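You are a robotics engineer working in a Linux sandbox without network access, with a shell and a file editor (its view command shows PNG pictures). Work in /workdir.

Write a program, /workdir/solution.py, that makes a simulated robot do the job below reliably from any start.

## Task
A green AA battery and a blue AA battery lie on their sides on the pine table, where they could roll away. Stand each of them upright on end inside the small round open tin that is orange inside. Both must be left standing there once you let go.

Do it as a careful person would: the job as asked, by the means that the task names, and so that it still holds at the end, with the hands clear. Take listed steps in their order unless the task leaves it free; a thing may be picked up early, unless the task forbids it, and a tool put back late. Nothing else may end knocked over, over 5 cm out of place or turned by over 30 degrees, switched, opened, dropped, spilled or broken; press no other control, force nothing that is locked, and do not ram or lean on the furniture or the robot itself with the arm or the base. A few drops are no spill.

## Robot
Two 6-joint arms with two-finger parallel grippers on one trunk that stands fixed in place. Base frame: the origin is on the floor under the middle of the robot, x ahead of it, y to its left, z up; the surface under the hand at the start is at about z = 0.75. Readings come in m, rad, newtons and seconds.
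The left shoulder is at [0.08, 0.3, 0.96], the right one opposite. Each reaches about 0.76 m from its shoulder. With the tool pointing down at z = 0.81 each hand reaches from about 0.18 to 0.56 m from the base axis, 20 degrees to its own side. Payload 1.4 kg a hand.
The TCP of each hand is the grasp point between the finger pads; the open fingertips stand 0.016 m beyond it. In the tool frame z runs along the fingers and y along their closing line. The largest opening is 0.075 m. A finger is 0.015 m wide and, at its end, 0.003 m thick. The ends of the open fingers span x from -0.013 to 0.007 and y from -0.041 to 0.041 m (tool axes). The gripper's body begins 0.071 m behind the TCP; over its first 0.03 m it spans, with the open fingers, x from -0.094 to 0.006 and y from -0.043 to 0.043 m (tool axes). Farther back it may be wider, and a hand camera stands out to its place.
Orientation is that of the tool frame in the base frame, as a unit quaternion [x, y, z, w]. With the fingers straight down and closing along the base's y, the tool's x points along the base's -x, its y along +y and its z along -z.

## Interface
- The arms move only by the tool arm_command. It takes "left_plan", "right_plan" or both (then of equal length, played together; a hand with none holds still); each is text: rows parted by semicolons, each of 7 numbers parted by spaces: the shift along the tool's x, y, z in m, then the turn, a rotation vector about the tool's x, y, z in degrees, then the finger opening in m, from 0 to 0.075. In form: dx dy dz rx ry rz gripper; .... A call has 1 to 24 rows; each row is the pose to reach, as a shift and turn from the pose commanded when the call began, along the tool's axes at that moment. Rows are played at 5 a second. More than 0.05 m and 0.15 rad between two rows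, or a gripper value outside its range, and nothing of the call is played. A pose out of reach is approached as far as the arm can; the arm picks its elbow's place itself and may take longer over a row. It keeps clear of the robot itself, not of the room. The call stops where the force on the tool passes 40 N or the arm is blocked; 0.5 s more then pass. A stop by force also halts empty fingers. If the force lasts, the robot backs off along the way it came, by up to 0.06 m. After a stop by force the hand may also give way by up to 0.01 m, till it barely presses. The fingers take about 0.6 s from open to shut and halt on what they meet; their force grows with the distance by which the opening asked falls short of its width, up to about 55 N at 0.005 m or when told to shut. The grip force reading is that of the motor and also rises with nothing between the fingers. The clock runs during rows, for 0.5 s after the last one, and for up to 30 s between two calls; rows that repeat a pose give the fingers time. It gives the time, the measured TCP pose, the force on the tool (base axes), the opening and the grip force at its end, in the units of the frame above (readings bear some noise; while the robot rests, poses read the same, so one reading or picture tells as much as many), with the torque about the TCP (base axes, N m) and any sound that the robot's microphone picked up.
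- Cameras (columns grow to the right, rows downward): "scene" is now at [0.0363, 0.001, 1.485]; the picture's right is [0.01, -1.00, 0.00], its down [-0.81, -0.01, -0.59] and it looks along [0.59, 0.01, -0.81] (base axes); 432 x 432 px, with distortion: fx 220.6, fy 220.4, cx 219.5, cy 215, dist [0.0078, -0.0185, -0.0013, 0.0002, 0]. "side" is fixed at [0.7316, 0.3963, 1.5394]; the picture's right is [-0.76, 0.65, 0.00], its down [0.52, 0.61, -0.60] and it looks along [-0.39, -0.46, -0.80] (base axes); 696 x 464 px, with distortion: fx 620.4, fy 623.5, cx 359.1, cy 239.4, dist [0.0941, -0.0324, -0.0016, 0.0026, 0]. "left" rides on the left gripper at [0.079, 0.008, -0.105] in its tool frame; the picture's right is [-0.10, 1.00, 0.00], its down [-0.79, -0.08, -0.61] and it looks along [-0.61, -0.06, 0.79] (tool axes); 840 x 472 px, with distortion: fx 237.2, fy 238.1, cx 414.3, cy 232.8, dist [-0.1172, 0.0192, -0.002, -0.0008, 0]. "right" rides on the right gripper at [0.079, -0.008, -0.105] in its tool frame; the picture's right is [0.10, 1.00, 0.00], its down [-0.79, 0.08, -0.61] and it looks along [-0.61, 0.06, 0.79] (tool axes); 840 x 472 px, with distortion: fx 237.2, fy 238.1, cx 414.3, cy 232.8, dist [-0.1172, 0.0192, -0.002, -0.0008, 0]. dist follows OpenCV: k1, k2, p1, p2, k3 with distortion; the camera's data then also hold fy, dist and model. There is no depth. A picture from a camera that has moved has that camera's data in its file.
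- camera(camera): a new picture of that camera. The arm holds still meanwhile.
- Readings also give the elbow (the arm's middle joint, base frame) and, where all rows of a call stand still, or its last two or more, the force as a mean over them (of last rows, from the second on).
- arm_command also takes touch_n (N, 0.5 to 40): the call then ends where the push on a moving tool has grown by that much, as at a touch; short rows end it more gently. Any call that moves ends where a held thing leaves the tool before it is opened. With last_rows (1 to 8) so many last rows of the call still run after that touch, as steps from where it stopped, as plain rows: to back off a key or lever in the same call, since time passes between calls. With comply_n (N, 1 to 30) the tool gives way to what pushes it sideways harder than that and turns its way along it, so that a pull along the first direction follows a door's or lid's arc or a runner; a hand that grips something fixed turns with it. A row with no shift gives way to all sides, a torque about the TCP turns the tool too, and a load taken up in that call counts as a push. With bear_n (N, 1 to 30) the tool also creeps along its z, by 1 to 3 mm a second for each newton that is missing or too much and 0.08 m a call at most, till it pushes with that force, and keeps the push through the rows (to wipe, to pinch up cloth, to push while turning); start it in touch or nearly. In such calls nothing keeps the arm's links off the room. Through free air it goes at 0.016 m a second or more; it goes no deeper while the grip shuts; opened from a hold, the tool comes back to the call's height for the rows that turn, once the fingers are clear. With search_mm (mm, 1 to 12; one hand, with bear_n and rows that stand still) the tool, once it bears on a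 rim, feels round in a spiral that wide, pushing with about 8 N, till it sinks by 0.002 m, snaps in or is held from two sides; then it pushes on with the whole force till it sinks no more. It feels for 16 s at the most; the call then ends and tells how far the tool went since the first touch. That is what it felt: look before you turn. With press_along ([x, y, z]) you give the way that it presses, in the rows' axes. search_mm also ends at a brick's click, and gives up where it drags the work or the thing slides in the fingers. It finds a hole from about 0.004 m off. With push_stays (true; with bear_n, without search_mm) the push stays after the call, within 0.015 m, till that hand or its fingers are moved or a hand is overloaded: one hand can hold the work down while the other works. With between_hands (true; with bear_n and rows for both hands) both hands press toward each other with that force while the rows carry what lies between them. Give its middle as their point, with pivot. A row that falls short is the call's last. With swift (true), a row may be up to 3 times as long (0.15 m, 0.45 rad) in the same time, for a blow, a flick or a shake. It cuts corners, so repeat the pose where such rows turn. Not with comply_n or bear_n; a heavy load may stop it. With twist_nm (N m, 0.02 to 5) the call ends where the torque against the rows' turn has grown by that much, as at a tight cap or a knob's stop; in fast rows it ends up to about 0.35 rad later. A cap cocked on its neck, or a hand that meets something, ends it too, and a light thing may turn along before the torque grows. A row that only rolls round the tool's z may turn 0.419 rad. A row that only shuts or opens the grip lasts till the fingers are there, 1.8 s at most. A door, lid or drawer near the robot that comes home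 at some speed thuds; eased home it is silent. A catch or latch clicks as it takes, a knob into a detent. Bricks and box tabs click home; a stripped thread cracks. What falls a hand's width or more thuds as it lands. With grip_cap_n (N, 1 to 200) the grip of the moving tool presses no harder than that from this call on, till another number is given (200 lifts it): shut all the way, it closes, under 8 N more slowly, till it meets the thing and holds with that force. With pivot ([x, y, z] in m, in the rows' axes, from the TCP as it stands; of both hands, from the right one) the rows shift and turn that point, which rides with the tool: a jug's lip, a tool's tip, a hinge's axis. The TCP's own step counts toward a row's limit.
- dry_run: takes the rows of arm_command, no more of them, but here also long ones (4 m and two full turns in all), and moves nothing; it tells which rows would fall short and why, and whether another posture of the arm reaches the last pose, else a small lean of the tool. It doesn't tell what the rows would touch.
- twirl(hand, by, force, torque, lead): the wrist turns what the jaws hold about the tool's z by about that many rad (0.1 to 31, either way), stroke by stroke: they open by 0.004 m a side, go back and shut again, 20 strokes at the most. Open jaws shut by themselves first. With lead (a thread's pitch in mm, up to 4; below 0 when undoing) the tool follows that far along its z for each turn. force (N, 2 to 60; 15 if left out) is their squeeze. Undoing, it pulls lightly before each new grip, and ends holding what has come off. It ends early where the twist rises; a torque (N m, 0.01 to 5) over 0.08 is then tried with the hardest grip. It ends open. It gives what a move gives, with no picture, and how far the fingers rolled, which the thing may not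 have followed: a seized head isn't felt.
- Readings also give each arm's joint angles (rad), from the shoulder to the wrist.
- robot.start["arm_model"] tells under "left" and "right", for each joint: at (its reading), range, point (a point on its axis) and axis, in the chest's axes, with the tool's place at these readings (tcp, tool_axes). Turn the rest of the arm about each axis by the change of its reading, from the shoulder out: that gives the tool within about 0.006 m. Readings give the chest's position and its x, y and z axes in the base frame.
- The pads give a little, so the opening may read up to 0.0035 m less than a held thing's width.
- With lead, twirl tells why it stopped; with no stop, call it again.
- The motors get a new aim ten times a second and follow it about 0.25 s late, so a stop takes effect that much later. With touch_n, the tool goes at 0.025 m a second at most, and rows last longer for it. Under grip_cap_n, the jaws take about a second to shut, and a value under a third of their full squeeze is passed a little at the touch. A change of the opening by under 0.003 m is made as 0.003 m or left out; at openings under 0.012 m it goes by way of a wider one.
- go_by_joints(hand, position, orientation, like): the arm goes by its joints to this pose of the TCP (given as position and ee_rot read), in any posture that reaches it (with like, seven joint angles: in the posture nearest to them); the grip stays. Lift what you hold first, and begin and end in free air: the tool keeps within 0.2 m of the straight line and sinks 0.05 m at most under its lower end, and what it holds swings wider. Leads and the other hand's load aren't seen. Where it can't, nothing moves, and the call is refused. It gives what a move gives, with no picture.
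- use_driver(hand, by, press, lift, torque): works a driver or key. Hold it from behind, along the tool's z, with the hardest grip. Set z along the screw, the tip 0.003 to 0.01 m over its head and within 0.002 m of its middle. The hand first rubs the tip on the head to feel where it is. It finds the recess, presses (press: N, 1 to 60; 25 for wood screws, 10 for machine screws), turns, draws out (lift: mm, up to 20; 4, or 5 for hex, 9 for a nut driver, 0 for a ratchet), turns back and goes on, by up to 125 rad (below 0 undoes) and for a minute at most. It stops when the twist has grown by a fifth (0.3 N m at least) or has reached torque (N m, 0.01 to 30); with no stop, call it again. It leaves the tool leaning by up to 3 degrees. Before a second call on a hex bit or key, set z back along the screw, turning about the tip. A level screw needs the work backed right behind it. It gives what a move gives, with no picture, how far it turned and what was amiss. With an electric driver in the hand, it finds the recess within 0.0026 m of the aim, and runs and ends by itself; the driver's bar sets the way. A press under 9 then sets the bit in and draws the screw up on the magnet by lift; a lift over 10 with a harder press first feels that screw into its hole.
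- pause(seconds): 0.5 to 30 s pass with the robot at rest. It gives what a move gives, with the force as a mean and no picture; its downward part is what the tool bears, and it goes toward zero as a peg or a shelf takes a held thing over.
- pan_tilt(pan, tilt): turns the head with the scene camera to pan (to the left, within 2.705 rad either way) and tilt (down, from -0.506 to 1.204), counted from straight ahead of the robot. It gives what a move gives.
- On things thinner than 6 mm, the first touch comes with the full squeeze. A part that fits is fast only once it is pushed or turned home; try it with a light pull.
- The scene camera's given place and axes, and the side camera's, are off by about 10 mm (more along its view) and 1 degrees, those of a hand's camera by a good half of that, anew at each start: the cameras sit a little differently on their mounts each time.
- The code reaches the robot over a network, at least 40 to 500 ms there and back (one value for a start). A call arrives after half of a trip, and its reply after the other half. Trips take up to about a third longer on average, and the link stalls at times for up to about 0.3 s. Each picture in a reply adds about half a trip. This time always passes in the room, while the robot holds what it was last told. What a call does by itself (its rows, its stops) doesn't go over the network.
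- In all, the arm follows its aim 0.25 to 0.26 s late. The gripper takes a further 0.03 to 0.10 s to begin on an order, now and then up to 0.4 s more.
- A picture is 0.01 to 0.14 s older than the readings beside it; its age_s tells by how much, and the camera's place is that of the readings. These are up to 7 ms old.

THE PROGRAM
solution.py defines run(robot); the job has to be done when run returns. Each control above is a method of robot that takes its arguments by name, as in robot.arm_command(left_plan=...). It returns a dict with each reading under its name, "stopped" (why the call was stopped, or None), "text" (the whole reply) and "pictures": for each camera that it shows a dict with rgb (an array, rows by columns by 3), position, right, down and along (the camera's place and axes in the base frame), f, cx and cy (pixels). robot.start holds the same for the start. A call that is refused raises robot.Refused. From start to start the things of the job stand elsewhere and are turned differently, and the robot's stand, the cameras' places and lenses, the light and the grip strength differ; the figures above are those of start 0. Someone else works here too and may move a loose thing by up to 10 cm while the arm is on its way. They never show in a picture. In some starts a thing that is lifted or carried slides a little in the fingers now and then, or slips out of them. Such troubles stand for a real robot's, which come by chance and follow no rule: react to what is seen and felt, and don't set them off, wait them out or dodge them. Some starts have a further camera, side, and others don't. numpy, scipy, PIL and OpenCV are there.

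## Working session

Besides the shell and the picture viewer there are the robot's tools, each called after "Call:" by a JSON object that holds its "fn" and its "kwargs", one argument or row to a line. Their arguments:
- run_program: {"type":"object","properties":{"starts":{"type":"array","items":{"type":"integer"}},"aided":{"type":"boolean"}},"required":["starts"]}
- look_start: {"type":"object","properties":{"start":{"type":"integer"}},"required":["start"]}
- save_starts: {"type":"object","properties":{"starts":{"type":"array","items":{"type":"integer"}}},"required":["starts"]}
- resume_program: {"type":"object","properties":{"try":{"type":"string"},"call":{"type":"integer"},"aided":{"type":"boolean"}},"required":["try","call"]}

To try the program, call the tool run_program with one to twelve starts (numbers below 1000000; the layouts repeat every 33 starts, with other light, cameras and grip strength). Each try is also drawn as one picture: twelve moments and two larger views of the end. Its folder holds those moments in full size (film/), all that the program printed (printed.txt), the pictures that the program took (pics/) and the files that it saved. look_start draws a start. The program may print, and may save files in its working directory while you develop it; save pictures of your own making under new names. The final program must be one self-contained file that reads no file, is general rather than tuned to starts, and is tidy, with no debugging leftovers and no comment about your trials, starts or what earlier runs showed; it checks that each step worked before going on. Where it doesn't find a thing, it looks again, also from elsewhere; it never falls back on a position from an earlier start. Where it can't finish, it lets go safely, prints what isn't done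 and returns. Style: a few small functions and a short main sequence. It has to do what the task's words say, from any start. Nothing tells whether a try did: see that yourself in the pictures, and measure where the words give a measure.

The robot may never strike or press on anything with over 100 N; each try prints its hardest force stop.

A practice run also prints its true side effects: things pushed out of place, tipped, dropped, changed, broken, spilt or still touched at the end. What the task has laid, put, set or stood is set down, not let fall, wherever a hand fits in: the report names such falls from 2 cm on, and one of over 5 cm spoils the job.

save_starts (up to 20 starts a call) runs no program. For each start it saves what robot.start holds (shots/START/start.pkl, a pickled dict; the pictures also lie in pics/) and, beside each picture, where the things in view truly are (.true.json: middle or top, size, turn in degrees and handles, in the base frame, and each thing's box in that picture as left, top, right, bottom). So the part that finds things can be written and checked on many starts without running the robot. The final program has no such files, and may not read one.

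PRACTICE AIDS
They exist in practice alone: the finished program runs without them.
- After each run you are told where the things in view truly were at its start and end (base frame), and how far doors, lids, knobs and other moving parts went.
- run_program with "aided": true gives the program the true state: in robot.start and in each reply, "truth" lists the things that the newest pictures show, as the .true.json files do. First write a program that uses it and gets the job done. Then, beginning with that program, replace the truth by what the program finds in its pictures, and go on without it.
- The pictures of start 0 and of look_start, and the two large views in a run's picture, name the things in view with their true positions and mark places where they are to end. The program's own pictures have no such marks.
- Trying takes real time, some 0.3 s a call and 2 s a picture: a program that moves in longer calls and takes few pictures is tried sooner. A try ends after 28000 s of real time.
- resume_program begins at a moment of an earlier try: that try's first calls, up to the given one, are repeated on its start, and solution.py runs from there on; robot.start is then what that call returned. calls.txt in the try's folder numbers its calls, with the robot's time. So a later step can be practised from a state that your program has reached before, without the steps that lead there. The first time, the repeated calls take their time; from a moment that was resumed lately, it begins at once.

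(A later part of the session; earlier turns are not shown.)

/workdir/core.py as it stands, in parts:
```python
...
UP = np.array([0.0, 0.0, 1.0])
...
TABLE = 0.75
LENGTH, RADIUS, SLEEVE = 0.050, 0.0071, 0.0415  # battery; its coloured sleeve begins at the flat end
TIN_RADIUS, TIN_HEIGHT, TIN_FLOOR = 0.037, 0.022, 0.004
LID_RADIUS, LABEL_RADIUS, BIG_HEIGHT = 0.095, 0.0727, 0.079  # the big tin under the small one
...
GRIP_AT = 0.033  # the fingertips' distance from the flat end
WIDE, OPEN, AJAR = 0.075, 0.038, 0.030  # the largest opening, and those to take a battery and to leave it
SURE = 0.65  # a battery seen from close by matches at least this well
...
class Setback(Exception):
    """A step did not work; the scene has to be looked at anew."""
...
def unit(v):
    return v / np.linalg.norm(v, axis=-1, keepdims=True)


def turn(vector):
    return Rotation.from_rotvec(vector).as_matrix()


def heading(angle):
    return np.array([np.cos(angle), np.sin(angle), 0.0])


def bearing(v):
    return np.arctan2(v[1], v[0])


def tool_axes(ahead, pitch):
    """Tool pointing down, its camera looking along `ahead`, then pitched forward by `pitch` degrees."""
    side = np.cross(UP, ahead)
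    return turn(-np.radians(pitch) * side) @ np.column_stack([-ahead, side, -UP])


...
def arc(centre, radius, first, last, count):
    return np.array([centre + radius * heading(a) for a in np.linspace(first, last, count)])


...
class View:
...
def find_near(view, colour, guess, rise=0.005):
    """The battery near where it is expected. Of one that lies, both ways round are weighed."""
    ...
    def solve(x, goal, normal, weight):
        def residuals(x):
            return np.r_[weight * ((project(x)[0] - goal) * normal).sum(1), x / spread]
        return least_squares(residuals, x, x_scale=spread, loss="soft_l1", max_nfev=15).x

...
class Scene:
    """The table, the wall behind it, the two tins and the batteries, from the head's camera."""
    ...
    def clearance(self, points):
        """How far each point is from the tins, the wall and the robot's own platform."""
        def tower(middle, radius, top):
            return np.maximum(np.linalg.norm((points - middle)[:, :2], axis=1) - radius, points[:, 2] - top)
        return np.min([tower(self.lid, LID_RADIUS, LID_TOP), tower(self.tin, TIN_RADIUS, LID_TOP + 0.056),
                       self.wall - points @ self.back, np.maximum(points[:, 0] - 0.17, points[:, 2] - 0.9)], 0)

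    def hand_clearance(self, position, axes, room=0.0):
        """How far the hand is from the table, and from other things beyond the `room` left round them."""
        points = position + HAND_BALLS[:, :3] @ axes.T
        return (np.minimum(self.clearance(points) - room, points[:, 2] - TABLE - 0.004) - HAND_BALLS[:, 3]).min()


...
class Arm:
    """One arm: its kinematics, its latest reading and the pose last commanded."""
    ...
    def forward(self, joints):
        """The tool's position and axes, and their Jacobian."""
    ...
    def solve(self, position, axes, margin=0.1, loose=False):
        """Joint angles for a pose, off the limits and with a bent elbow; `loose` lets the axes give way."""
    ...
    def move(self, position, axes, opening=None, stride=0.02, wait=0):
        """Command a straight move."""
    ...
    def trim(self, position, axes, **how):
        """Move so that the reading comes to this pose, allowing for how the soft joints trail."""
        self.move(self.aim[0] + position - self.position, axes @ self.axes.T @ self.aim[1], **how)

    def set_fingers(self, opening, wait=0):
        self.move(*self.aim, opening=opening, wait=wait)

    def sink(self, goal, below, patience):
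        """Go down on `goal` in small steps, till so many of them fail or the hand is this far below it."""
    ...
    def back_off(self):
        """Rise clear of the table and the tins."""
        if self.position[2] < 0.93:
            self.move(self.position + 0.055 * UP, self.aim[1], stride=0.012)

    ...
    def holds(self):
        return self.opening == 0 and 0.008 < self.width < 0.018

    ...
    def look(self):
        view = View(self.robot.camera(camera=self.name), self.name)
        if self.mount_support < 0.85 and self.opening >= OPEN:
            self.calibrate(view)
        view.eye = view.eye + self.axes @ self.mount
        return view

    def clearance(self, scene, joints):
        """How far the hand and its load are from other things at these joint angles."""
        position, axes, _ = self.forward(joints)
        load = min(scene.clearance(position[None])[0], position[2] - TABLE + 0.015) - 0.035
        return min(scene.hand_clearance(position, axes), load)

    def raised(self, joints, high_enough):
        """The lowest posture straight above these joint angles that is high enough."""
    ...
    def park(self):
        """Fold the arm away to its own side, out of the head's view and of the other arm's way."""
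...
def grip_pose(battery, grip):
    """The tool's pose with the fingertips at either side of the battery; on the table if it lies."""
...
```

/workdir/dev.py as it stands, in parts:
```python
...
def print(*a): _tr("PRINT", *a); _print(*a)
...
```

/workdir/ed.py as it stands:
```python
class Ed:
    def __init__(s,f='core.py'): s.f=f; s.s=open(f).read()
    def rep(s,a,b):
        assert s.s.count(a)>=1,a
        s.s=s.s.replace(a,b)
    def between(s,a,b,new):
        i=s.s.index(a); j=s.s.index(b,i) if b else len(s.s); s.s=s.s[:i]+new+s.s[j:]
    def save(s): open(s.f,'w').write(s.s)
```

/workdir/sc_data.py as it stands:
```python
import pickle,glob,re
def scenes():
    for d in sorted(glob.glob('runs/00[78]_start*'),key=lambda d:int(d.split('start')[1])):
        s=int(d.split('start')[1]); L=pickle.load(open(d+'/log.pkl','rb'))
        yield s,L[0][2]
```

```bash
cd /workdir; cp core.py core_015.py; python3 - <<'E'
from ed import Ed
e=Ed()
e.rep("from collections import namedtuple\n","from typing import NamedTuple\n")
e.between("# In tool axes:","FINGER_INSIDE",'''# In tool axes, with the fingers shut: their tips' middle, a finger's edges, and balls that cover the hand.
TIPS = np.array([0.002, 0.0, 0.016])
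''')
e.between("HAND_BALLS =","class Setback",'''TIP_BALLS = np.array([[x, 0.0, 0.016, 0.003] for x in (-0.011, 0.0075)])
FINGER_BALLS = np.array([[-0.002, 0.021, -0.035, 0.008], [-0.04, 0.015, -0.035, 0.008]])
CAMERA_BALL = np.array([0.088, 0.0, -0.117, 0.028])
BODY_BALLS = np.array([[x, y, -0.075, 0.008] for x in (0.0, -0.045, -0.088) for y in (-0.05, 0.0, 0.05)]
                      + [CAMERA_BALL, [-0.044, 0.0, -0.16, 0.045], [-0.083, 0.0, -0.22, 0.05]])


class Battery(NamedTuple):
    centre: np.ndarray
    axis: np.ndarray  # points to the plus end
    trust: float = 0.0  # how sure it is which end that is
    score: float = 0.0  # how well the picture matches

    def stands(self):
        return self.axis[2] > 0.5

    def at_height(self, height):
        return self._replace(centre=np.r_[self.centre[:2], height])


class Grip(NamedTuple):
    arm: "Arm"
    lean: float  # of the hand, away from its camera, in degrees like the next two
    roll: float = 0  # of the hand, to one side
    yaw: float = 0  # 0: the camera is over the flat end; 180: over the plus end; 90: the fingers press on the ends
    along: float = GRIP_AT - LENGTH / 2  # from the battery's middle

    def opening(self):
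        return WIDE if self.yaw % 180 else OPEN


''')
e.between("def stands(","def arc(",'''def on_both_fingers(balls, opening):
    balls = balls + [0, opening / 2, 0, 0]
    return np.vstack([balls, balls * [1, -1, 1, 1]])


def sole(position, axes, opening):
    """The height of the fingertips' lowest corner."""
    return position[2] + (on_both_fingers(TIP_BALLS, opening)[:, :3] @ axes[2]).min()


''')
e.rep("if stands(guess):","if guess.stands():")
e.between("    def hand_clearance(","# ------",'''    def hand_clearance(self, position, axes, opening, room=0.0):
        """How far the hand is from the table, and from other things beyond the `room` left round them."""
        def gaps(balls, rise):
            points = position + balls[:, :3] @ axes.T + rise * UP
            return np.minimum(self.clearance(points) - room, points[:, 2] - TABLE - 0.004) - balls[:, 3]
        return min(gaps(np.vstack([BODY_BALLS, on_both_fingers(FINGER_BALLS, opening)]), 0).min(),
                   gaps(on_both_fingers(TIP_BALLS, opening), 0.02).min())


''')
e.between("    def back_off(","    def tips",'''    def back_off(self):
        """Rise clear of the table and the tins."""
        if self.position[2] < 0.93:
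            above = self.solve(self.position + 0.055 * UP, self.aim[1], margin=0.02, loose=True)
            self.move(*self.forward(above)[:2], stride=0.012)

''')
e.rep("return self.opening == 0 and 0.008 < self.width < 0.018","return self.opening == 0 and self.width > 0.008")
e.rep("return min(scene.hand_clearance(position, axes), load)","return min(scene.hand_clearance(position, axes, self.width), load)")
e.between("    def raised(","    def park(",'''    def raised(self, joints, scene=None, room=np.inf):
        """The lowest posture straight above these joint angles that has this much room; at most the highest."""
        position, axes, _ = self.forward(joints)
        for height in np.arange(position[2] + 0.02, 1.0, 0.02):
            if scene and self.clearance(scene, joints) > room:
                break
            joints = self.solve(np.r_[position[:2], height], axes, loose=True)
        return joints

    def travel(self, scene, goal):
        """Go to the joint angles `goal`, as low as the things on the table allow."""
        line = np.linspace(self.joints, goal, int(np.abs(goal - self.joints).max() / 0.8) + 2)
        for room in (0.028, 0.05, 0.08, 0.12, np.inf):
            stops = [self.raised(joints, scene, room) for joints in line]
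            if all(self.clearance(scene, q) > 0.022 for a, b in zip(stops, stops[1:]) for q in np.linspace(a, b, 9)):
                break
        log("travel", self.name, room)
        for before, stop in zip([line[0]] + stops, stops + [goal]):
            if np.abs(stop - before).max() > 0.01:
                self.go(stop)

''')
e.rep("self.go(self.raised(self.joints, lambda q: False))","self.go(self.raised(self.joints))")
e.between("def grip_pose(","def lift(",'''def grip_pose(battery, grip):
    """The tool's pose with the fingertips at either side of the battery; on the table if it lies."""
    between = battery.centre + grip.along * battery.axis
    if battery.stands():
        axes = tool_axes(heading(bearing(battery.centre - grip.arm.base) + np.radians(grip.roll)), 90 - grip.lean)
        return between - axes @ TIPS, axes
    ahead = heading(bearing(battery.axis) + np.radians(grip.yaw))
    roll = turn(np.radians(grip.roll) * ahead)
    axes = roll @ tool_axes(ahead, -grip.lean)
    position = between - axes @ TIPS
    gap = sole(position, axes, grip.opening()) - (battery.centre[2] - RADIUS)
    return position - gap / roll[2, 2] * roll[:, 2], axes


def can_grip(scene, battery, grip, margin=0.1, room=ROOM):
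    position, axes = grip_pose(battery, grip)
    return scene.hand_clearance(position, axes, grip.opening(), room) > 0 and grip.arm.reaches(position, axes, margin)


def standing_axes(scene, grip, slot):
    """The tool's axes that hold the battery upright over its slot; None if the arm can't reach it."""
    for swing in (0, 15, -15, 30, -30):
        upright = Battery(slot + (TIN_FLOOR + LENGTH / 2) * UP, UP)
        position, axes = grip_pose(upright, grip._replace(roll=swing))
        camera = position + axes @ CAMERA_BALL[:3]
        if scene.clearance(camera[None])[0] > CAMERA_BALL[3] + 0.008 and grip.arm.reaches(position, axes):
            return axes
    return None


def upending_grip(scene, arms, battery, slot, **reserve):
    """A grip from which the battery can be stood in the tin, or None."""
    slants = ((25, 0), (20, 0), (25, 8), (25, -8))
    if battery.stands():
        slants = itertools.product((45, 55, 70), (0, 25, -25, 50, -50))
    for slant, arm in itertools.product(slants, arms):
        grip = Grip(arm, *slant)
        if can_grip(scene, battery, grip, **reserve) and standing_axes(scene, grip, slot) is not None:
            return grip
    return None


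def moving_grips(scene, arms, battery):
    """Grips by which the battery might be laid anew, the roomiest and plainest first."""
    def cost(grip):
        squeeze = max(-scene.hand_clearance(*grip_pose(battery, grip), grip.opening(), ROOM), 0)
        return abs(grip.lean - 15) + 3 * abs(grip.roll) + 3e3 * abs(grip.along) + 2e3 * grip.opening() + 1e4 * squeeze

    if battery.stands():
        return [Grip(arm, 45, roll) for roll in (0, 25, -25, 50, -50) for arm in arms]
    leans = (30, 15, 0, -15, -28, -38)
    return sorted((Grip(*choice) for choice in itertools.chain(
        itertools.product(arms, leans, (0, 10, -10, 20, -20, 30, -30), (0, 180), (0, 0.013, -0.013)),
        itertools.product(arms, leans, [0], (90, -90), [0]))), key=cost)


def plan(scene, arms, battery, slot):
    """How to grip the battery, and how to lay it anew first (None where that is not needed)."""
    arms = sorted(arms, key=lambda arm: np.linalg.norm(battery.centre - arm.base))
    grip = upending_grip(scene, arms, battery, slot)
    if grip:
        return grip, None
    places = []
    for arm, spot, angle in itertools.product(arms, scene.spots, (-105, -85, -60, -30, 0, 30, 60, 85, 105)):
        if 0.24 < np.linalg.norm((spot - arm.base)[:2]) < 0.32 + 0.002 * abs(angle):
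            places.append((arm, Battery(spot, heading(bearing(spot - arm.base) + np.radians(angle)))))
    places.sort(key=lambda p: np.linalg.norm(p[1].centre - battery.centre) - 0.02 * p[1].axis @ battery.axis)
    for grip in moving_grips(scene, arms, battery):
        if can_grip(scene, battery, grip, room=0):
            for next_arm, place in places[:300]:
                if (can_grip(scene, place, grip._replace(roll=0), room=0.03)
                        and upending_grip(scene, [next_arm], place, slot, margin=0.18, room=0.03)):
                    return grip, place
    raise Setback("the battery is out of reach")


# ---------------------------------------------------------------- steps

def follow(arm, colour, battery, rise, drift):
    """Look at the battery again; it must be within `drift` of where it was. One seen end on stays as it was."""
    view = arm.look()
    seen = find_near(view, colour, battery, rise)
    log("seen", seen, unit(view.eye - battery.centre) @ battery.axis)
    if seen.score > SURE and np.linalg.norm(seen.centre - battery.centre) < drift:
        return seen
    if drift < FAR and abs(unit(view.eye - battery.centre) @ battery.axis) > 0.8:
        return battery
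    raise Setback(f"the {colour} battery is not where it was")


def close_in(scene, colour, planned, grip):
    """Bring the open fingers round the battery, by sight.

    Returns None once they are there, or how the battery lies if the grip does not suit that."""
    arm, battery = grip.arm, planned
    position, axes = grip_pose(battery, grip)
    slope = UP + 0.2 * unit((battery.centre - scene.lid) * [1, 1, 0])
    arm.set_fingers(grip.opening())
    arm.travel(scene, arm.raised(arm.solve(position + 0.065 * slope, axes, loose=True), scene, 0.015))
    for lift, drift in ((0.045, FAR), (0.025, NEAR), (0.012, NEAR)):
        battery = follow(arm, colour, battery, 0.005, drift)
        position, axes = grip_pose(battery, grip)
        if battery.axis @ planned.axis < 0.9:
            return battery._replace(centre=planned.centre)
        if not arm.reaches(position, axes, margin=0.02):
            return battery.at_height(planned.centre[2])
        arm.trim(position + lift * slope, axes)
    for tolerance in (0.004, 0.006, np.inf):
        arm.sink(position, 0.002 if battery.stands() else 0.025, patience=3)
        if not battery.stands():
            battery = battery.at_height(sole(arm.position, arm.axes, arm.width) + RADIUS)
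        battery = follow(arm, colour, battery, 0.002, NEAR)
        position, axes = grip_pose(battery, grip)
        if battery.axis @ planned.axis < 0.9:
            return battery._replace(centre=planned.centre)
        if np.linalg.norm((position - arm.position)[:2]) < tolerance:
            return None
        arm.move(np.r_[position[:2], arm.position[2] + 0.016], arm.aim[1])


''')
e.rep("    def go(self, goal):",'''    def reaches(self, position, axes, margin=0.1):
        """Whether the arm can take this pose and come down on it."""
        return all(self.solve(position + lift * UP, axes, margin) is not None for lift in (0.04, 0.0))

    def go(self, goal):''')
e.rep("TRIES = 8","NEAR, FAR = 0.018, 0.07  # how far off a battery may be from the hand's last sight of it, and from the head's\nROOM = 0.012  # left round the tins where that can be done\nTRIES = 8")
e.between("def lift(","def face_tin",'''def lift(grip, colour):
    """Shut the fingers on the battery and raise it."""
    arm = grip.arm
    arm.set_fingers(0.0)
    if abs(arm.width + 0.001 - (LENGTH if grip.opening() == WIDE else 2 * RADIUS)) > 0.004:
        arm.set_fingers(grip.opening())
        raise Setback(f"the fingers missed the {colour} battery")
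    arm.move(arm.position + 0.045 * UP, arm.aim[1])
    if not arm.holds():
        raise Setback(f"the {colour} battery slipped out")


def let_go(arm):
    held = arm.width
    arm.set_fingers(min(held + 0.007, WIDE), wait=2)
    arm.set_fingers(min(held + 0.018, WIDE))


def lay(scene, grip, place):
    """Put the held battery down on the table."""
    arm = grip.arm
    position, axes = grip_pose(place, grip._replace(roll=0))
    arm.travel(scene, arm.solve(position + 0.045 * UP, axes, loose=True))
    arm.move(position + 0.025 * UP, axes)
    arm.trim(position + 0.014 * UP, axes)
    arm.sink(position, 0.025, patience=2)
    let_go(arm)
    arm.back_off()


''')
e.rep("WIDE, OPEN, AJAR = 0.075, 0.038, 0.030  # the largest opening, and those to take a battery and to leave it","OPEN, WIDE = 0.038, 0.075  # openings to take a battery by its sides and by its ends")
e.rep("let_go(arm, AJAR)","let_go(arm)"); e.rep("let_go(arm, OPEN)","let_go(arm)")
e.rep("lift(grip.arm, colour)","lift(grip, colour)")
e.rep("Grip(arm, 30, 0, 1)","Grip(arm, 30)")
e.rep("if arm.solve(position, axes, margin=-0.03) is None:","if not arm.reaches(position, axes, margin=0.0):")
e.save()
E
cat > t_near.py <<'E'
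import pickle,time,sys
exec(open('core.py').read())
from multiprocessing import Pool
def log(*a,**k): pass
class Fake:
    def __init__(s,st,p): s.start=st; s.p=p
    def camera(s,camera): return {'pictures':{camera:s.p}}
    def pan_tilt(s,**k): pass
from sc_data import scenes
S=dict(scenes())
def one(a):
    s,gap=a; R=Fake(pickle.load(open(f'shots/{s}/start.pkl','rb')),S[s]); sc=Scene(R,1); arms=[Arm(R,'left'),Arm(R,'right')]; out=[]
    for b in (90,130,180,230,270):
        row=[]
        for rel in (0,45,80,90,100,135,180,270):
            rad=heading(np.radians(b)); ax=heading(np.radians(b+rel)); c=sc.lid*[1,1,0]+rad*(LID_RADIUS+RADIUS*abs(np.sin(np.radians(rel)))+.025*abs(np.cos(np.radians(rel)))+gap)+.757*UP
            t=time.time()
            try: g,pl=plan(sc,arms,Battery(c,ax),sc.tin); row.append('%s%d/%d/%d/%d c%.0f'%(g.arm.name[0],g.lean,g.roll,g.yaw,g.along*1e3,1e3*sc.hand_clearance(*grip_pose(Battery(c,ax),g),g.opening())))
            except Setback: row.append('--')
            if time.time()-t>5: row[-1]+='(%.0fs)'%(time.time()-t)
        out.append(f'{s} gap {gap} b{b}: '+' | '.join(row))
    return '\n'.join(out)
cv2.setNumThreads(1)
with Pool() as p: print('\n'.join(p.map(one,[(9,0),(9,.015),(3,0),(17,0)],1)))
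E
export OMP_NUM_THREADS=1; time python3 t_near.py
```

```text
Traceback (most recent call last):
  File "/workdir/t_near.py", line 2, in <module>
    exec(open('core.py').read())
    ~~~~^^^^^^^^^^^^^^^^^^^^^^^^
  File "<string>", line 51
    balls = balls + [0, opening / 2, 0, 0]
    ^^^^^
IndentationError: expected an indented block after function definition on line 50

real	0m0.028s
user	0m0.015s
sys	0m0.012s
```

```bash
cd /workdir && ls && wc -l core.py core_015.py dev.py && sed -n 1,330p core.py
```

```text
base.py
col.py
core.py
core_015.py
core_old.py
dev.py
e1.py
ed.py
h1.py
held.pkl
held_data.py
holds.py
kin.py
lie.pkl
lst.py
m1.py
m2.py
mk.sh
mk_held.py
mk_lie.py
mk_sc.py
mk_up.py
mont.py
mt.py
p1.txt
p2.txt
p_vis.py
pic.py
pics
pol.pkl
runs
sc.pkl
sc_data.py
shots
sinks.py
solution.py
stands.py
start0
t_fing.py
t_fing2.py
t_fit.py
t_glow.py
t_head.py
t_held.py
t_hov.py
t_lie.py
t_near.py
t_plan.py
t_pol.py
t_pol2.py
t_pol3.py
t_reach.py
t_rng.py
t_sc.py
t_tin.py
t_tip.py
t_up.py
t_up2.py
tinmv.py
tr.sh
up.pkl
v
v_lie.py
vis.py
  803 core.py
  799 core_015.py
   46 dev.py
 1648 total
"""Stand a green and a blue AA battery on their flat ends in the small open tin.

A battery is gripped with the hand leaning over its plus end, so that a quarter turn about the closing
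line sets it upright with the hand clear of the tin. One that points the wrong way for this is first laid
down anew. The arms' readings are loose, so every fine move is measured with the hand's own camera.
"""
import itertools
from typing import NamedTuple

import cv2
import numpy as np
from scipy.ndimage import map_coordinates
from scipy.optimize import least_squares
from scipy.spatial.transform import Rotation

UP = np.array([0.0, 0.0, 1.0])
COLOURS = ("green", "blue")
TABLE = 0.75
LENGTH, RADIUS, SLEEVE = 0.050, 0.0071, 0.0415  # battery; its coloured sleeve begins at the flat end
TIN_RADIUS, TIN_HEIGHT, TIN_FLOOR = 0.037, 0.022, 0.004
LID_RADIUS, LABEL_RADIUS, BIG_HEIGHT = 0.095, 0.0727, 0.079  # the big tin under the small one
LID_TOP = TABLE + BIG_HEIGHT
PINE = np.array([165, 132, 95])  # the table's colour, to which the head's picture is balanced
SLOT = 0.016  # each battery stands this far from the tin's middle
HOVER = 0.03  # the flat end's height over the tin's floor while it is lined up
GRIP_AT = 0.033  # the fingertips' distance from the flat end
OPEN, WIDE = 0.038, 0.075  # openings to take a battery by its sides and by its ends
SURE = 0.65  # a battery seen from close by matches at least this well
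NEAR, FAR = 0.018, 0.07  # how far off a battery may be from the hand's last sight of it, and from the head's
ROOM = 0.012  # left round the tins where that can be done
TRIES = 8  # for each battery

# In tool axes, with the fingers shut: their tips' middle, a finger's edges, and balls that cover the hand.
TIPS = np.array([0.002, 0.0, 0.016])
FINGER_INSIDE = np.array([[-0.0456, 0.002, -0.030], [-0.009, 0.0, 0.012]])
FINGER_OUTSIDE = np.array([[0.0055, 0.0027, 0.016], [0.0055, 0.0076, -0.0114], [0.0055, 0.0213, -0.044]])
TIP_BALLS = np.array([[x, 0.0, 0.016, 0.003] for x in (-0.011, 0.0075)])
FINGER_BALLS = np.array([[-0.002, 0.021, -0.035, 0.008], [-0.04, 0.015, -0.035, 0.008]])
CAMERA_BALL = np.array([0.088, 0.0, -0.117, 0.028])
BODY_BALLS = np.array([[x, y, -0.075, 0.008] for x in (0.0, -0.045, -0.088) for y in (-0.05, 0.0, 0.05)]
                      + [CAMERA_BALL, [-0.044, 0.0, -0.16, 0.045], [-0.083, 0.0, -0.22, 0.05]])


class Battery(NamedTuple):
    centre: np.ndarray
    axis: np.ndarray  # points to the plus end
    trust: float = 0.0  # how sure it is which end that is
    score: float = 0.0  # how well the picture matches

    def on_both_fingers(balls, opening):
    balls = balls + [0, opening / 2, 0, 0]
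    return np.vstack([balls, balls * [1, -1, 1, 1]])


def sole(position, axes, opening):
    """The height of the fingertips' lowest corner."""
    return position[2] + (on_both_fingers(TIP_BALLS, opening)[:, :3] @ axes[2]).min()


def arc(centre, radius, first, last, count):
    return np.array([centre + radius * heading(a) for a in np.linspace(first, last, count)])


def strokes(corners, each=1):
    """Cut a polyline into short strokes: an array of (start, end) pairs."""
    points = np.vstack([np.linspace(a, b, each, endpoint=False) for a, b in zip(corners, corners[1:])]
                       + [corners[-1]])
    return np.stack([points[:-1], points[1:]], 1)


# ---------------------------------------------------------------- seeing

class View:
    """A picture with its camera's place and lens."""

    def __init__(self, reply, camera):
        picture = reply["pictures"][camera]
        self.rgb = picture["rgb"].astype(np.float32)
        self.eye = np.array(picture["position"])
        self.axes = np.column_stack([picture[k] for k in ("right", "down", "along")])
        self.lens = np.array([[picture["f"], 0, picture["cx"]],
                              [0, picture.get("fy", picture["f"]), picture["cy"]], [0, 0, 1]])
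        self.dist = np.array(picture.get("dist", np.zeros(5)), float)

    def pixels(self, points):
        local = (points - self.eye) @ self.axes
        x, y = local[..., 0] / local[..., 2], local[..., 1] / local[..., 2]
        (k1, k2, p1, p2, k3), rr = self.dist, x * x + y * y
        scale = 1 + rr * (k1 + rr * (k2 + rr * k3)) + 2 * (p1 * y + p2 * x)
        return np.stack([x * scale + p2 * rr, y * scale + p1 * rr], -1) * self.lens.diagonal()[:2] + self.lens[:2, 2]

    def at_height(self, uv, height):
        """The point at this height that shows at the pixel."""
        flat = cv2.undistortPointsIter(np.reshape(uv, (1, 1, 2)).astype(float), self.lens, self.dist,
                                       None, None, (3, 50, 1e-3))
        ray = self.axes @ np.r_[flat[0, 0], 1]
        return self.eye + ray * (height - self.eye[2]) / ray[2]

    def colours(self, points):
        uv = self.pixels(points)
        return np.stack([sample(self.rgb[..., k], uv) for k in range(3)], -1)

    def shades(self, colour):
        """How strongly each pixel has a sleeve's colour, and how white it is."""
        r, g, b = np.moveaxis(np.log(cv2.GaussianBlur(self.rgb, (0, 0), 0.7) + 5), -1, 0)
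        if colour == "green":
            tint = 2 * np.minimum(g - 0.6 * r - 0.4 * b, 3 * g + r - 4 * b)
        else:
            tint = np.minimum(b - r, 2 * (b - g)) + 0.3
        return np.clip(tint, -0.4, 0.7), 1.2 * np.minimum(r, b) - np.maximum(r, g)

    def peaks(self, colour):
        """The pixels where this colour stands out above the other two, the strongest first."""
        levels, own = np.log(cv2.GaussianBlur(self.rgb, (0, 0), 1.0) + 10), 1 + COLOURS.index(colour)
        glow = levels[..., own] - np.delete(levels, own, -1).max(-1)
        peaks = (glow == cv2.dilate(glow, np.ones((15, 15)))) & (glow > 0.175)
        return np.argwhere(peaks)[np.argsort(-glow[peaks]), ::-1]


def sample(image, uv):
    return map_coordinates(image, [uv[..., 1], uv[..., 0]], order=1, mode="nearest")


def shares(rgb):
    """Red, green and blue as shares of the brightness, damped in the dark."""
    return np.moveaxis(rgb / (rgb.sum(-1, keepdims=True) + 30), -1, 0)


def largest(mask):
    count, labels, stats, _ = cv2.connectedComponentsWithStats(mask.astype(np.uint8))
    return labels == 1 + stats[1:, cv2.CC_STAT_AREA].argmax() if count > 1 else mask


def match(view, tint, white, centre, axis, margin):
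    """How well batteries at these poses explain the picture: a coloured sleeve, then a white band."""
    foot = centre - LENGTH / 2 * axis
    side = unit(np.cross(axis, view.eye - foot))
    frame = np.stack([axis, side, np.cross(side, axis)], 1)

    def mean(image, along, across):
        spots = np.array([(a, b, np.sqrt(max(RADIUS ** 2 - b ** 2, 0))) for a in along for b in across])
        return sample(image, view.pixels(foot[:, None] + spots @ frame)).mean(1)

    wide, long = np.linspace(-1, 1, 9) * (RADIUS - margin), np.linspace(0.003, SLEEVE - 0.003, 7)
    band = SLEEVE + 0.002, SLEEVE + 0.005
    ends = mean(tint, (margin, SLEEVE - margin), wide) - mean(tint, (-margin, SLEEVE + margin), wide)
    flanks = [mean(tint, long, [k * (RADIUS - margin)]) - mean(tint, long, [k * (RADIUS + margin)]) for k in (1, -1)]
    cap = mean(white, band, wide) - 0.6 * mean(white, band, (-0.011, 0.011)) - 0.4 * mean(white, long[-2:], wide)
    return ends + np.min(flanks, 0) + 0.7 * np.clip(cap, -0.7, 0.7)


def fit_battery(view, shades, guess, shifts, turns=()):
    """The best match round a guess, which may be off by about these shifts and (turn, pivot) pairs."""
    moves = np.array([np.r_[shift, 0, 0, 0] for shift in shifts]
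                     + [np.r_[np.cross(spin, guess.centre - pivot), spin] for spin, pivot in turns])
    least = min(1.5 * np.linalg.norm(guess.centre - view.eye) / view.lens[0, 0], 0.004)
    random = np.random.default_rng(0)
    x = random.normal(size=(4000, len(moves)))
    for fine in 0.6 ** np.arange(9):
        centre, axis = guess.centre + x @ moves[:, :3], turn(x @ moves[:, 3:]) @ guess.axis
        scores = match(view, *shades, centre, axis, max(0.004 * fine, least))
        best = np.argsort(0.02 * (x * x).sum(1) - scores)[:30]
        x = np.repeat(x[best], 20, 0) + 0.3 * fine * random.normal(size=(600, len(moves)))
    return Battery(centre[best[0]], axis[best[0]], guess.trust, scores[best[0]])


def find_near(view, colour, guess, rise=0.005):
    """The battery near where it is expected. Of one that lies, both ways round are weighed."""
    shades, shifts = view.shades(colour), np.diag([0.015, 0.015, rise])
    if guess.stands():
        return fit_battery(view, shades, guess, shifts)
    flipped = Battery(guess.centre - (LENGTH - SLEEVE) * guess.axis, -guess.axis)
    one, other = [fit_battery(view, shades, way, shifts, [(0.15 * UP, way.centre)]) for way in (guess, flipped)]
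    vote = one.score - other.score + guess.trust
    return (one if vote > 0 else other)._replace(trust=abs(vote))


def find_held(view, colour, grip):
    """The battery in the fingers, which may have slid along them or swung about their closing line."""
    side = grip.arm.axes[:, 1]
    axis = grip.arm.axes @ tool_axes(heading(0), 90 - grip.lean)[2]
    deep, pivot, drooping = np.cross(side, axis), grip.arm.tips() + 0.008 * axis, turn(-0.15 * side) @ axis
    tint, white = view.shades(colour)
    seen = fit_battery(view, (tint, 0 * white), Battery(pivot - 0.016 * drooping, drooping),
                       [0.006 * axis, 0.001 * side, 0.0015 * deep], [(0.4 * side, pivot), (0.015 * deep, pivot)])
    swing = np.arctan2(seen.axis @ deep, seen.axis @ axis)
    log("swing", np.degrees(swing))
    doubt = turn(-max(swing / 2, -0.05) * side)  # a small swing shows too faintly to be taken in full
    return seen._replace(centre=pivot + doubt @ (seen.centre - pivot), axis=doubt @ seen.axis)


def fit_outline(view, shade, outline, spread, reach, guesses):
    """Fit outline(x), strokes with `shade` higher on their left, to the picture's edges.

    x is expected within `spread` of zero, and the outline within `reach` pixels of that for one of the guesses.
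    Returns x and, for each stroke, whether it lies on an edge."""
    def project(x):
        uv = view.pixels(outline(x))
        return uv.mean(1), unit(uv[:, 1] - uv[:, 0]) @ [[0, -1], [1, 0]]

    def rise(at, normal, blur, width):
        image = cv2.GaussianBlur(shade, (0, 0), blur)
        return np.clip(sample(image, at + width * normal) - sample(image, at - width * normal), -0.5, 0.5)

    def solve(x, goal, normal, weight):
        def residuals(x):
            return np.r_[weight * ((project(x)[0] - goal) * normal).sum(1), x / spread]
        return least_squares(residuals, x, x_scale=spread, loss="soft_l1", max_nfev=15).x

    def best_shift(x):
        at, normal = project(x)
        shifts = np.array(list(itertools.product(range(-reach, reach + 1, 3), repeat=2)))
        scores = rise(at + shifts[:, None], normal, 2, 4).sum(1)
        return scores.max(), x, at + shifts[scores.argmax()], normal

    x = solve(*max(map(best_shift, guesses), key=lambda found: found[0])[1:], 0.4)
    for span, blur in ((9, 2), (9, 2), (6, 1.5), (4, 1), (2.5, 0.7), (2.5, 0.7)):
        at, normal = project(x)
        offsets = np.linspace(-span, span, 41)[:, None]
        steps = rise(at + offsets[..., None] * normal, normal, blur, blur)
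        peak = np.maximum(steps - 0.8 * steps.max(0), 0) + 1e-9
        offset = (peak * offsets).sum(0) / peak.sum(0)
        found = (steps.max(0) > 0.08) & (np.abs(offset) < 0.8 * span)
        x = solve(x, at + offset[:, None] * normal, normal, found * 2.5 / span)
    return x, found & (np.abs(offset) < 1.2)


def fit_tin(view, tin, lid):
    """The middle of the tin's floor and the true upward direction, as this view has them; None if unsure."""
    towards, half = bearing(view.eye - tin), np.arccos(TIN_RADIUS / np.linalg.norm((view.eye - tin)[:2]))
    foot = arc(0 * UP, TIN_RADIUS, towards + half, towards - half, 21)
    rim = arc(TIN_HEIGHT * UP, TIN_RADIUS, towards - half, towards + half - 2 * np.pi, 25)
    small = np.vstack([strokes(foot), strokes([foot[-1], rim[0]], 6), strokes(rim), strokes([rim[-1], foot[0]], 6)])
    label = strokes(arc(lid - tin, LABEL_RADIUS, 0, 2 * np.pi, 101))

    def outline(x):
        return tin + x[:3] + np.vstack([small, label + [x[5], x[6], 0]]) @ turn([x[3], x[4], 0]).T

    pale = view.rgb[..., 2] / (view.rgb[..., 0] + 15)
    guesses = [np.r_[far * heading(towards) + high * UP, 0, 0, 0, 0]
               for far in (-0.022, 0, 0.022) for high in (-0.024, -0.012, 0, 0.012, 0.024)]
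    x, good = fit_outline(view, pale, outline, np.array([0.02, 0.02, 0.02, 0.07, 0.07, 0.006, 0.006]), 60, guesses)
    log("tin", np.round(x, 4), good[:len(small)].mean(), good[len(small):].mean(), draw=(view, outline(x), good))
    if good[:len(small)].mean() < 0.35 or good[len(small):].mean() < 0.35:
        return None
    up = turn([x[3], x[4], 0]) @ UP
    return tin + x[:3] + TIN_FLOOR * up, up


class Scene:
    """The table, the wall behind it, the two tins and the batteries, from the head's camera."""

    def __init__(self, robot, tilt):
        robot.pan_tilt(pan=0.0, tilt=tilt)
        self.view = View(robot.camera(camera="scene"), "scene")
        step = 0.005
        x, y = np.mgrid[0.15:1.1:step, -0.75:0.75:step]
        grid = np.stack([x, y, 0 * x], -1)
        self.lid, self.tin = self.find_tins(grid + LID_TOP * UP, step)
        self.balance(self.view)
        r, g, b = shares(self.view.colours(grid + TABLE * UP))
        wood = (np.abs(r - g - 0.085) < 0.045) & (np.abs(g - b - 0.095) < 0.045) & (r + g + b > 0.8)
        wood = largest(cv2.morphologyEx(wood.astype(np.uint8), cv2.MORPH_OPEN, np.ones((5, 5), np.uint8)))
        self.top = cv2.convexHull(grid[wood][:, :2].astype(np.float32))
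        corners = cv2.boxPoints(cv2.minAreaRect(self.top))
        depth = unit(np.r_[min(np.diff(corners[:3], axis=0), key=np.linalg.norm), 0])
        self.back = depth * np.sign(depth @ self.lid)
        self.wall = (corners @ self.back[:2]).max()
        room = step * cv2.distanceTransform(np.pad(wood, 1).astype(np.uint8), cv2.DIST_L2, 5)[1:-1, 1:-1]
        self.spots = grid[::6, ::6][room[::6, ::6] > 0.055] + (TABLE + RADIUS) * UP
        log("scene", self.lid, self.tin, self.back, self.wall, len(self.spots), image=wood)

    def find_tins(self, grid, step):
        """The middles of the big tin's red lid and of the small tin's foot on it."""
        r, g, b = shares(self.view.colours(grid))
        red = (g < 0.4 * r) & (b > 0.6 * g) & (r > 0.4)
        reach = int(LID_RADIUS / step) + 2
        away = step * np.hypot(*np.mgrid[-reach:reach + 1, -reach:reach + 1])
        band = (away > LABEL_RADIUS) & (away < LID_RADIUS)
        label = (away > 0.75 * LABEL_RADIUS) & (away < 0.9 * LABEL_RADIUS)
        match = cv2.filter2D(red.astype(np.float32), -1, band / band.sum() - label / label.sum())
        lid = grid.reshape(-1, 3)[match.argmax()]
        r, g, b = shares(self.view.colours(grid + TIN_HEIGHT / 2 * UP))
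        disc = away < TIN_RADIUS
        orange = cv2.filter2D((b < 0.5 * r).astype(np.float32), -1, disc / disc.sum())
        orange *= np.linalg.norm(grid - lid, axis=-1) < LID_RADIUS - TIN_RADIUS
        if match.max() < 0.3 or orange.max() < 0.6:
            raise Setback("the tin is not in view")
        return lid, grid[orange > orange.max() - 0.06].mean(0)

    def balance(self, view):
        view.rgb *= PINE / np.median(view.colours(arc(self.lid, 0.17, 0, 6.2, 90) - BIG_HEIGHT * UP), 0)

    def find_battery(self, view, colour, may_stand):
        """The battery on the table or on the big tin; None if this view shows none."""
        for uv in view.peaks(colour):
            high = view.at_height(uv, LID_TOP + RADIUS)
            floor = LID_TOP if np.linalg.norm(high - self.lid) < LID_RADIUS else TABLE
            spot = view.at_height(uv, floor + RADIUS)
            if cv2.pointPolygonTest(self.top, tuple(spot[:2]), False) < 0:
                continue
            rough = fit_battery(view, view.shades(colour), Battery(spot, heading(0)), 0.008 * np.eye(3)[:2],
                                [(2 * UP, spot)])
            guesses = [rough] + may_stand * [Battery(view.at_height(uv, floor + LENGTH / 2), UP)]
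            battery = max((find_near(view, colour, guess, rise=0) for guess in guesses), key=lambda b: b.score)
            log("battery", colour, battery)
            if np.linalg.norm((battery.centre - self.tin)[:2]) > TIN_RADIUS + 0.02:
                return battery
        return None

    def clearance(self, points):
        """How far each point is from the tins, the wall and the robot's own platform."""
        def tower(middle, radius, top):
            return np.maximum(np.linalg.norm((points - middle)[:, :2], axis=1) - radius, points[:, 2] - top)
        return np.min([tower(self.lid, LID_RADIUS, LID_TOP), tower(self.tin, TIN_RADIUS, LID_TOP + 0.056),
                       self.wall - points @ self.back, np.maximum(points[:, 0] - 0.17, points[:, 2] - 0.9)], 0)

    def hand_clearance(self, position, axes, opening, room=0.0):
        """How far the hand is from the table, and from other things beyond the `room` left round them."""
        def gaps(balls, rise):
            points = position + balls[:, :3] @ axes.T + rise * UP
            return np.minimum(self.clearance(points) - room, points[:, 2] - TABLE - 0.004) - balls[:, 3]
        return min(gaps(np.vstack([BODY_BALLS, on_both_fingers(FINGER_BALLS, opening)]), 0).min(),
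                   gaps(on_both_fingers(TIP_BALLS, opening), 0.02).min())


# ---------------------------------------------------------------- arms

class Arm:
    """One arm: its kinematics, its latest reading and the pose last commanded."""
```

```bash
cd /workdir && sed -n 1,150p core_015.py
```

```text
"""Stand a green and a blue AA battery on their flat ends in the small open tin.

A battery is gripped with the hand leaning over its plus end, so that a quarter turn about the closing
line sets it upright with the hand clear of the tin. One that points the wrong way for this is first laid
down anew. The arms' readings are loose, so every fine move is measured with the hand's own camera.
"""
import itertools
from collections import namedtuple

import cv2
import numpy as np
from scipy.ndimage import map_coordinates
from scipy.optimize import least_squares
from scipy.spatial.transform import Rotation

UP = np.array([0.0, 0.0, 1.0])
COLOURS = ("green", "blue")
TABLE = 0.75
LENGTH, RADIUS, SLEEVE = 0.050, 0.0071, 0.0415  # battery; its coloured sleeve begins at the flat end
TIN_RADIUS, TIN_HEIGHT, TIN_FLOOR = 0.037, 0.022, 0.004
LID_RADIUS, LABEL_RADIUS, BIG_HEIGHT = 0.095, 0.0727, 0.079  # the big tin under the small one
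LID_TOP = TABLE + BIG_HEIGHT
PINE = np.array([165, 132, 95])  # the table's colour, to which the head's picture is balanced
SLOT = 0.016  # each battery stands this far from the tin's middle
HOVER = 0.03  # the flat end's height over the tin's floor while it is lined up
GRIP_AT = 0.033  # the fingertips' distance from the flat end
WIDE, OPEN, AJAR = 0.075, 0.038, 0.030  # the largest opening, and those to take a battery and to leave it
SURE = 0.65  # a battery seen from close by matches at least this well
TRIES = 8  # for each battery

# In tool axes: the fingertips' middle and open corners, a shut finger's edges and balls that cover the hand.
TIPS = np.array([0.002, 0.0, 0.016])
CORNERS = np.array([[x, y, 0.016] for x in (-0.011, 0.0075) for y in (-OPEN / 2, OPEN / 2)])
FINGER_INSIDE = np.array([[-0.0456, 0.002, -0.030], [-0.009, 0.0, 0.012]])
FINGER_OUTSIDE = np.array([[0.0055, 0.0027, 0.016], [0.0055, 0.0076, -0.0114], [0.0055, 0.0213, -0.044]])
HAND_BALLS = np.array([[x, y, -0.075, 0.008] for x in (0.0, -0.045, -0.088) for y in (-0.05, 0.0, 0.05)]
                      + [[-0.01, y, -0.035, 0.008] for y in (-0.04, 0.04)]
                      + [[0.088, 0.0, -0.117, 0.028], [-0.044, 0.0, -0.16, 0.045], [-0.083, 0.0, -0.22, 0.05]])

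# The axis points to the plus end; trust tells how sure that is, and score how well the picture matches.
Battery = namedtuple("Battery", "centre axis trust score", defaults=[0.0, 0.0])
Grip = namedtuple("Grip", "arm lean roll way")  # way is 1 with the camera toward the flat end, else -1


class Setback(Exception):
    """A step did not work; the scene has to be looked at anew."""


# ---------------------------------------------------------------- geometry

def unit(v):
    return v / np.linalg.norm(v, axis=-1, keepdims=True)


def turn(vector):
    return Rotation.from_rotvec(vector).as_matrix()


def heading(angle):
    return np.array([np.cos(angle), np.sin(angle), 0.0])


def bearing(v):
    return np.arctan2(v[1], v[0])


def tool_axes(ahead, pitch):
    """Tool pointing down, its camera looking along `ahead`, then pitched forward by `pitch` degrees."""
    side = np.cross(UP, ahead)
    return turn(-np.radians(pitch) * side) @ np.column_stack([-ahead, side, -UP])


def stands(battery):
    return battery.axis[2] > 0.5


def at_height(battery, height):
    return battery._replace(centre=np.r_[battery.centre[:2], height])


def sole(position, axes):
    """The height of the open fingers' lowest corner."""
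    return position[2] + (CORNERS @ axes[2]).min()


def arc(centre, radius, first, last, count):
    return np.array([centre + radius * heading(a) for a in np.linspace(first, last, count)])


def strokes(corners, each=1):
    """Cut a polyline into short strokes: an array of (start, end) pairs."""
    points = np.vstack([np.linspace(a, b, each, endpoint=False) for a, b in zip(corners, corners[1:])]
                       + [corners[-1]])
    return np.stack([points[:-1], points[1:]], 1)


# ---------------------------------------------------------------- seeing

class View:
    """A picture with its camera's place and lens."""

    def __init__(self, reply, camera):
        picture = reply["pictures"][camera]
        self.rgb = picture["rgb"].astype(np.float32)
        self.eye = np.array(picture["position"])
        self.axes = np.column_stack([picture[k] for k in ("right", "down", "along")])
        self.lens = np.array([[picture["f"], 0, picture["cx"]],
                              [0, picture.get("fy", picture["f"]), picture["cy"]], [0, 0, 1]])
        self.dist = np.array(picture.get("dist", np.zeros(5)), float)

    def pixels(self, points):
        local = (points - self.eye) @ self.axes
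        x, y = local[..., 0] / local[..., 2], local[..., 1] / local[..., 2]
        (k1, k2, p1, p2, k3), rr = self.dist, x * x + y * y
        scale = 1 + rr * (k1 + rr * (k2 + rr * k3)) + 2 * (p1 * y + p2 * x)
        return np.stack([x * scale + p2 * rr, y * scale + p1 * rr], -1) * self.lens.diagonal()[:2] + self.lens[:2, 2]

    def at_height(self, uv, height):
        """The point at this height that shows at the pixel."""
        flat = cv2.undistortPointsIter(np.reshape(uv, (1, 1, 2)).astype(float), self.lens, self.dist,
                                       None, None, (3, 50, 1e-3))
        ray = self.axes @ np.r_[flat[0, 0], 1]
        return self.eye + ray * (height - self.eye[2]) / ray[2]

    def colours(self, points):
        uv = self.pixels(points)
        return np.stack([sample(self.rgb[..., k], uv) for k in range(3)], -1)

    def shades(self, colour):
        """How strongly each pixel has a sleeve's colour, and how white it is."""
        r, g, b = np.moveaxis(np.log(cv2.GaussianBlur(self.rgb, (0, 0), 0.7) + 5), -1, 0)
        if colour == "green":
            tint = 2 * np.minimum(g - 0.6 * r - 0.4 * b, 3 * g + r - 4 * b)
        else:
            tint = np.minimum(b - r, 2 * (b - g)) + 0.3
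        return np.clip(tint, -0.4, 0.7), 1.2 * np.minimum(r, b) - np.maximum(r, g)

    def peaks(self, colour):
        """The pixels where this colour stands out above the other two, the strongest first."""
        levels, own = np.log(cv2.GaussianBlur(self.rgb, (0, 0), 1.0) + 10), 1 + COLOURS.index(colour)
        glow = levels[..., own] - np.delete(levels, own, -1).max(-1)
        peaks = (glow == cv2.dilate(glow, np.ones((15, 15)))) & (glow > 0.175)
        return np.argwhere(peaks)[np.argsort(-glow[peaks]), ::-1]


def sample(image, uv):
    return map_coordinates(image, [uv[..., 1], uv[..., 0]], order=1, mode="nearest")


def shares(rgb):
```

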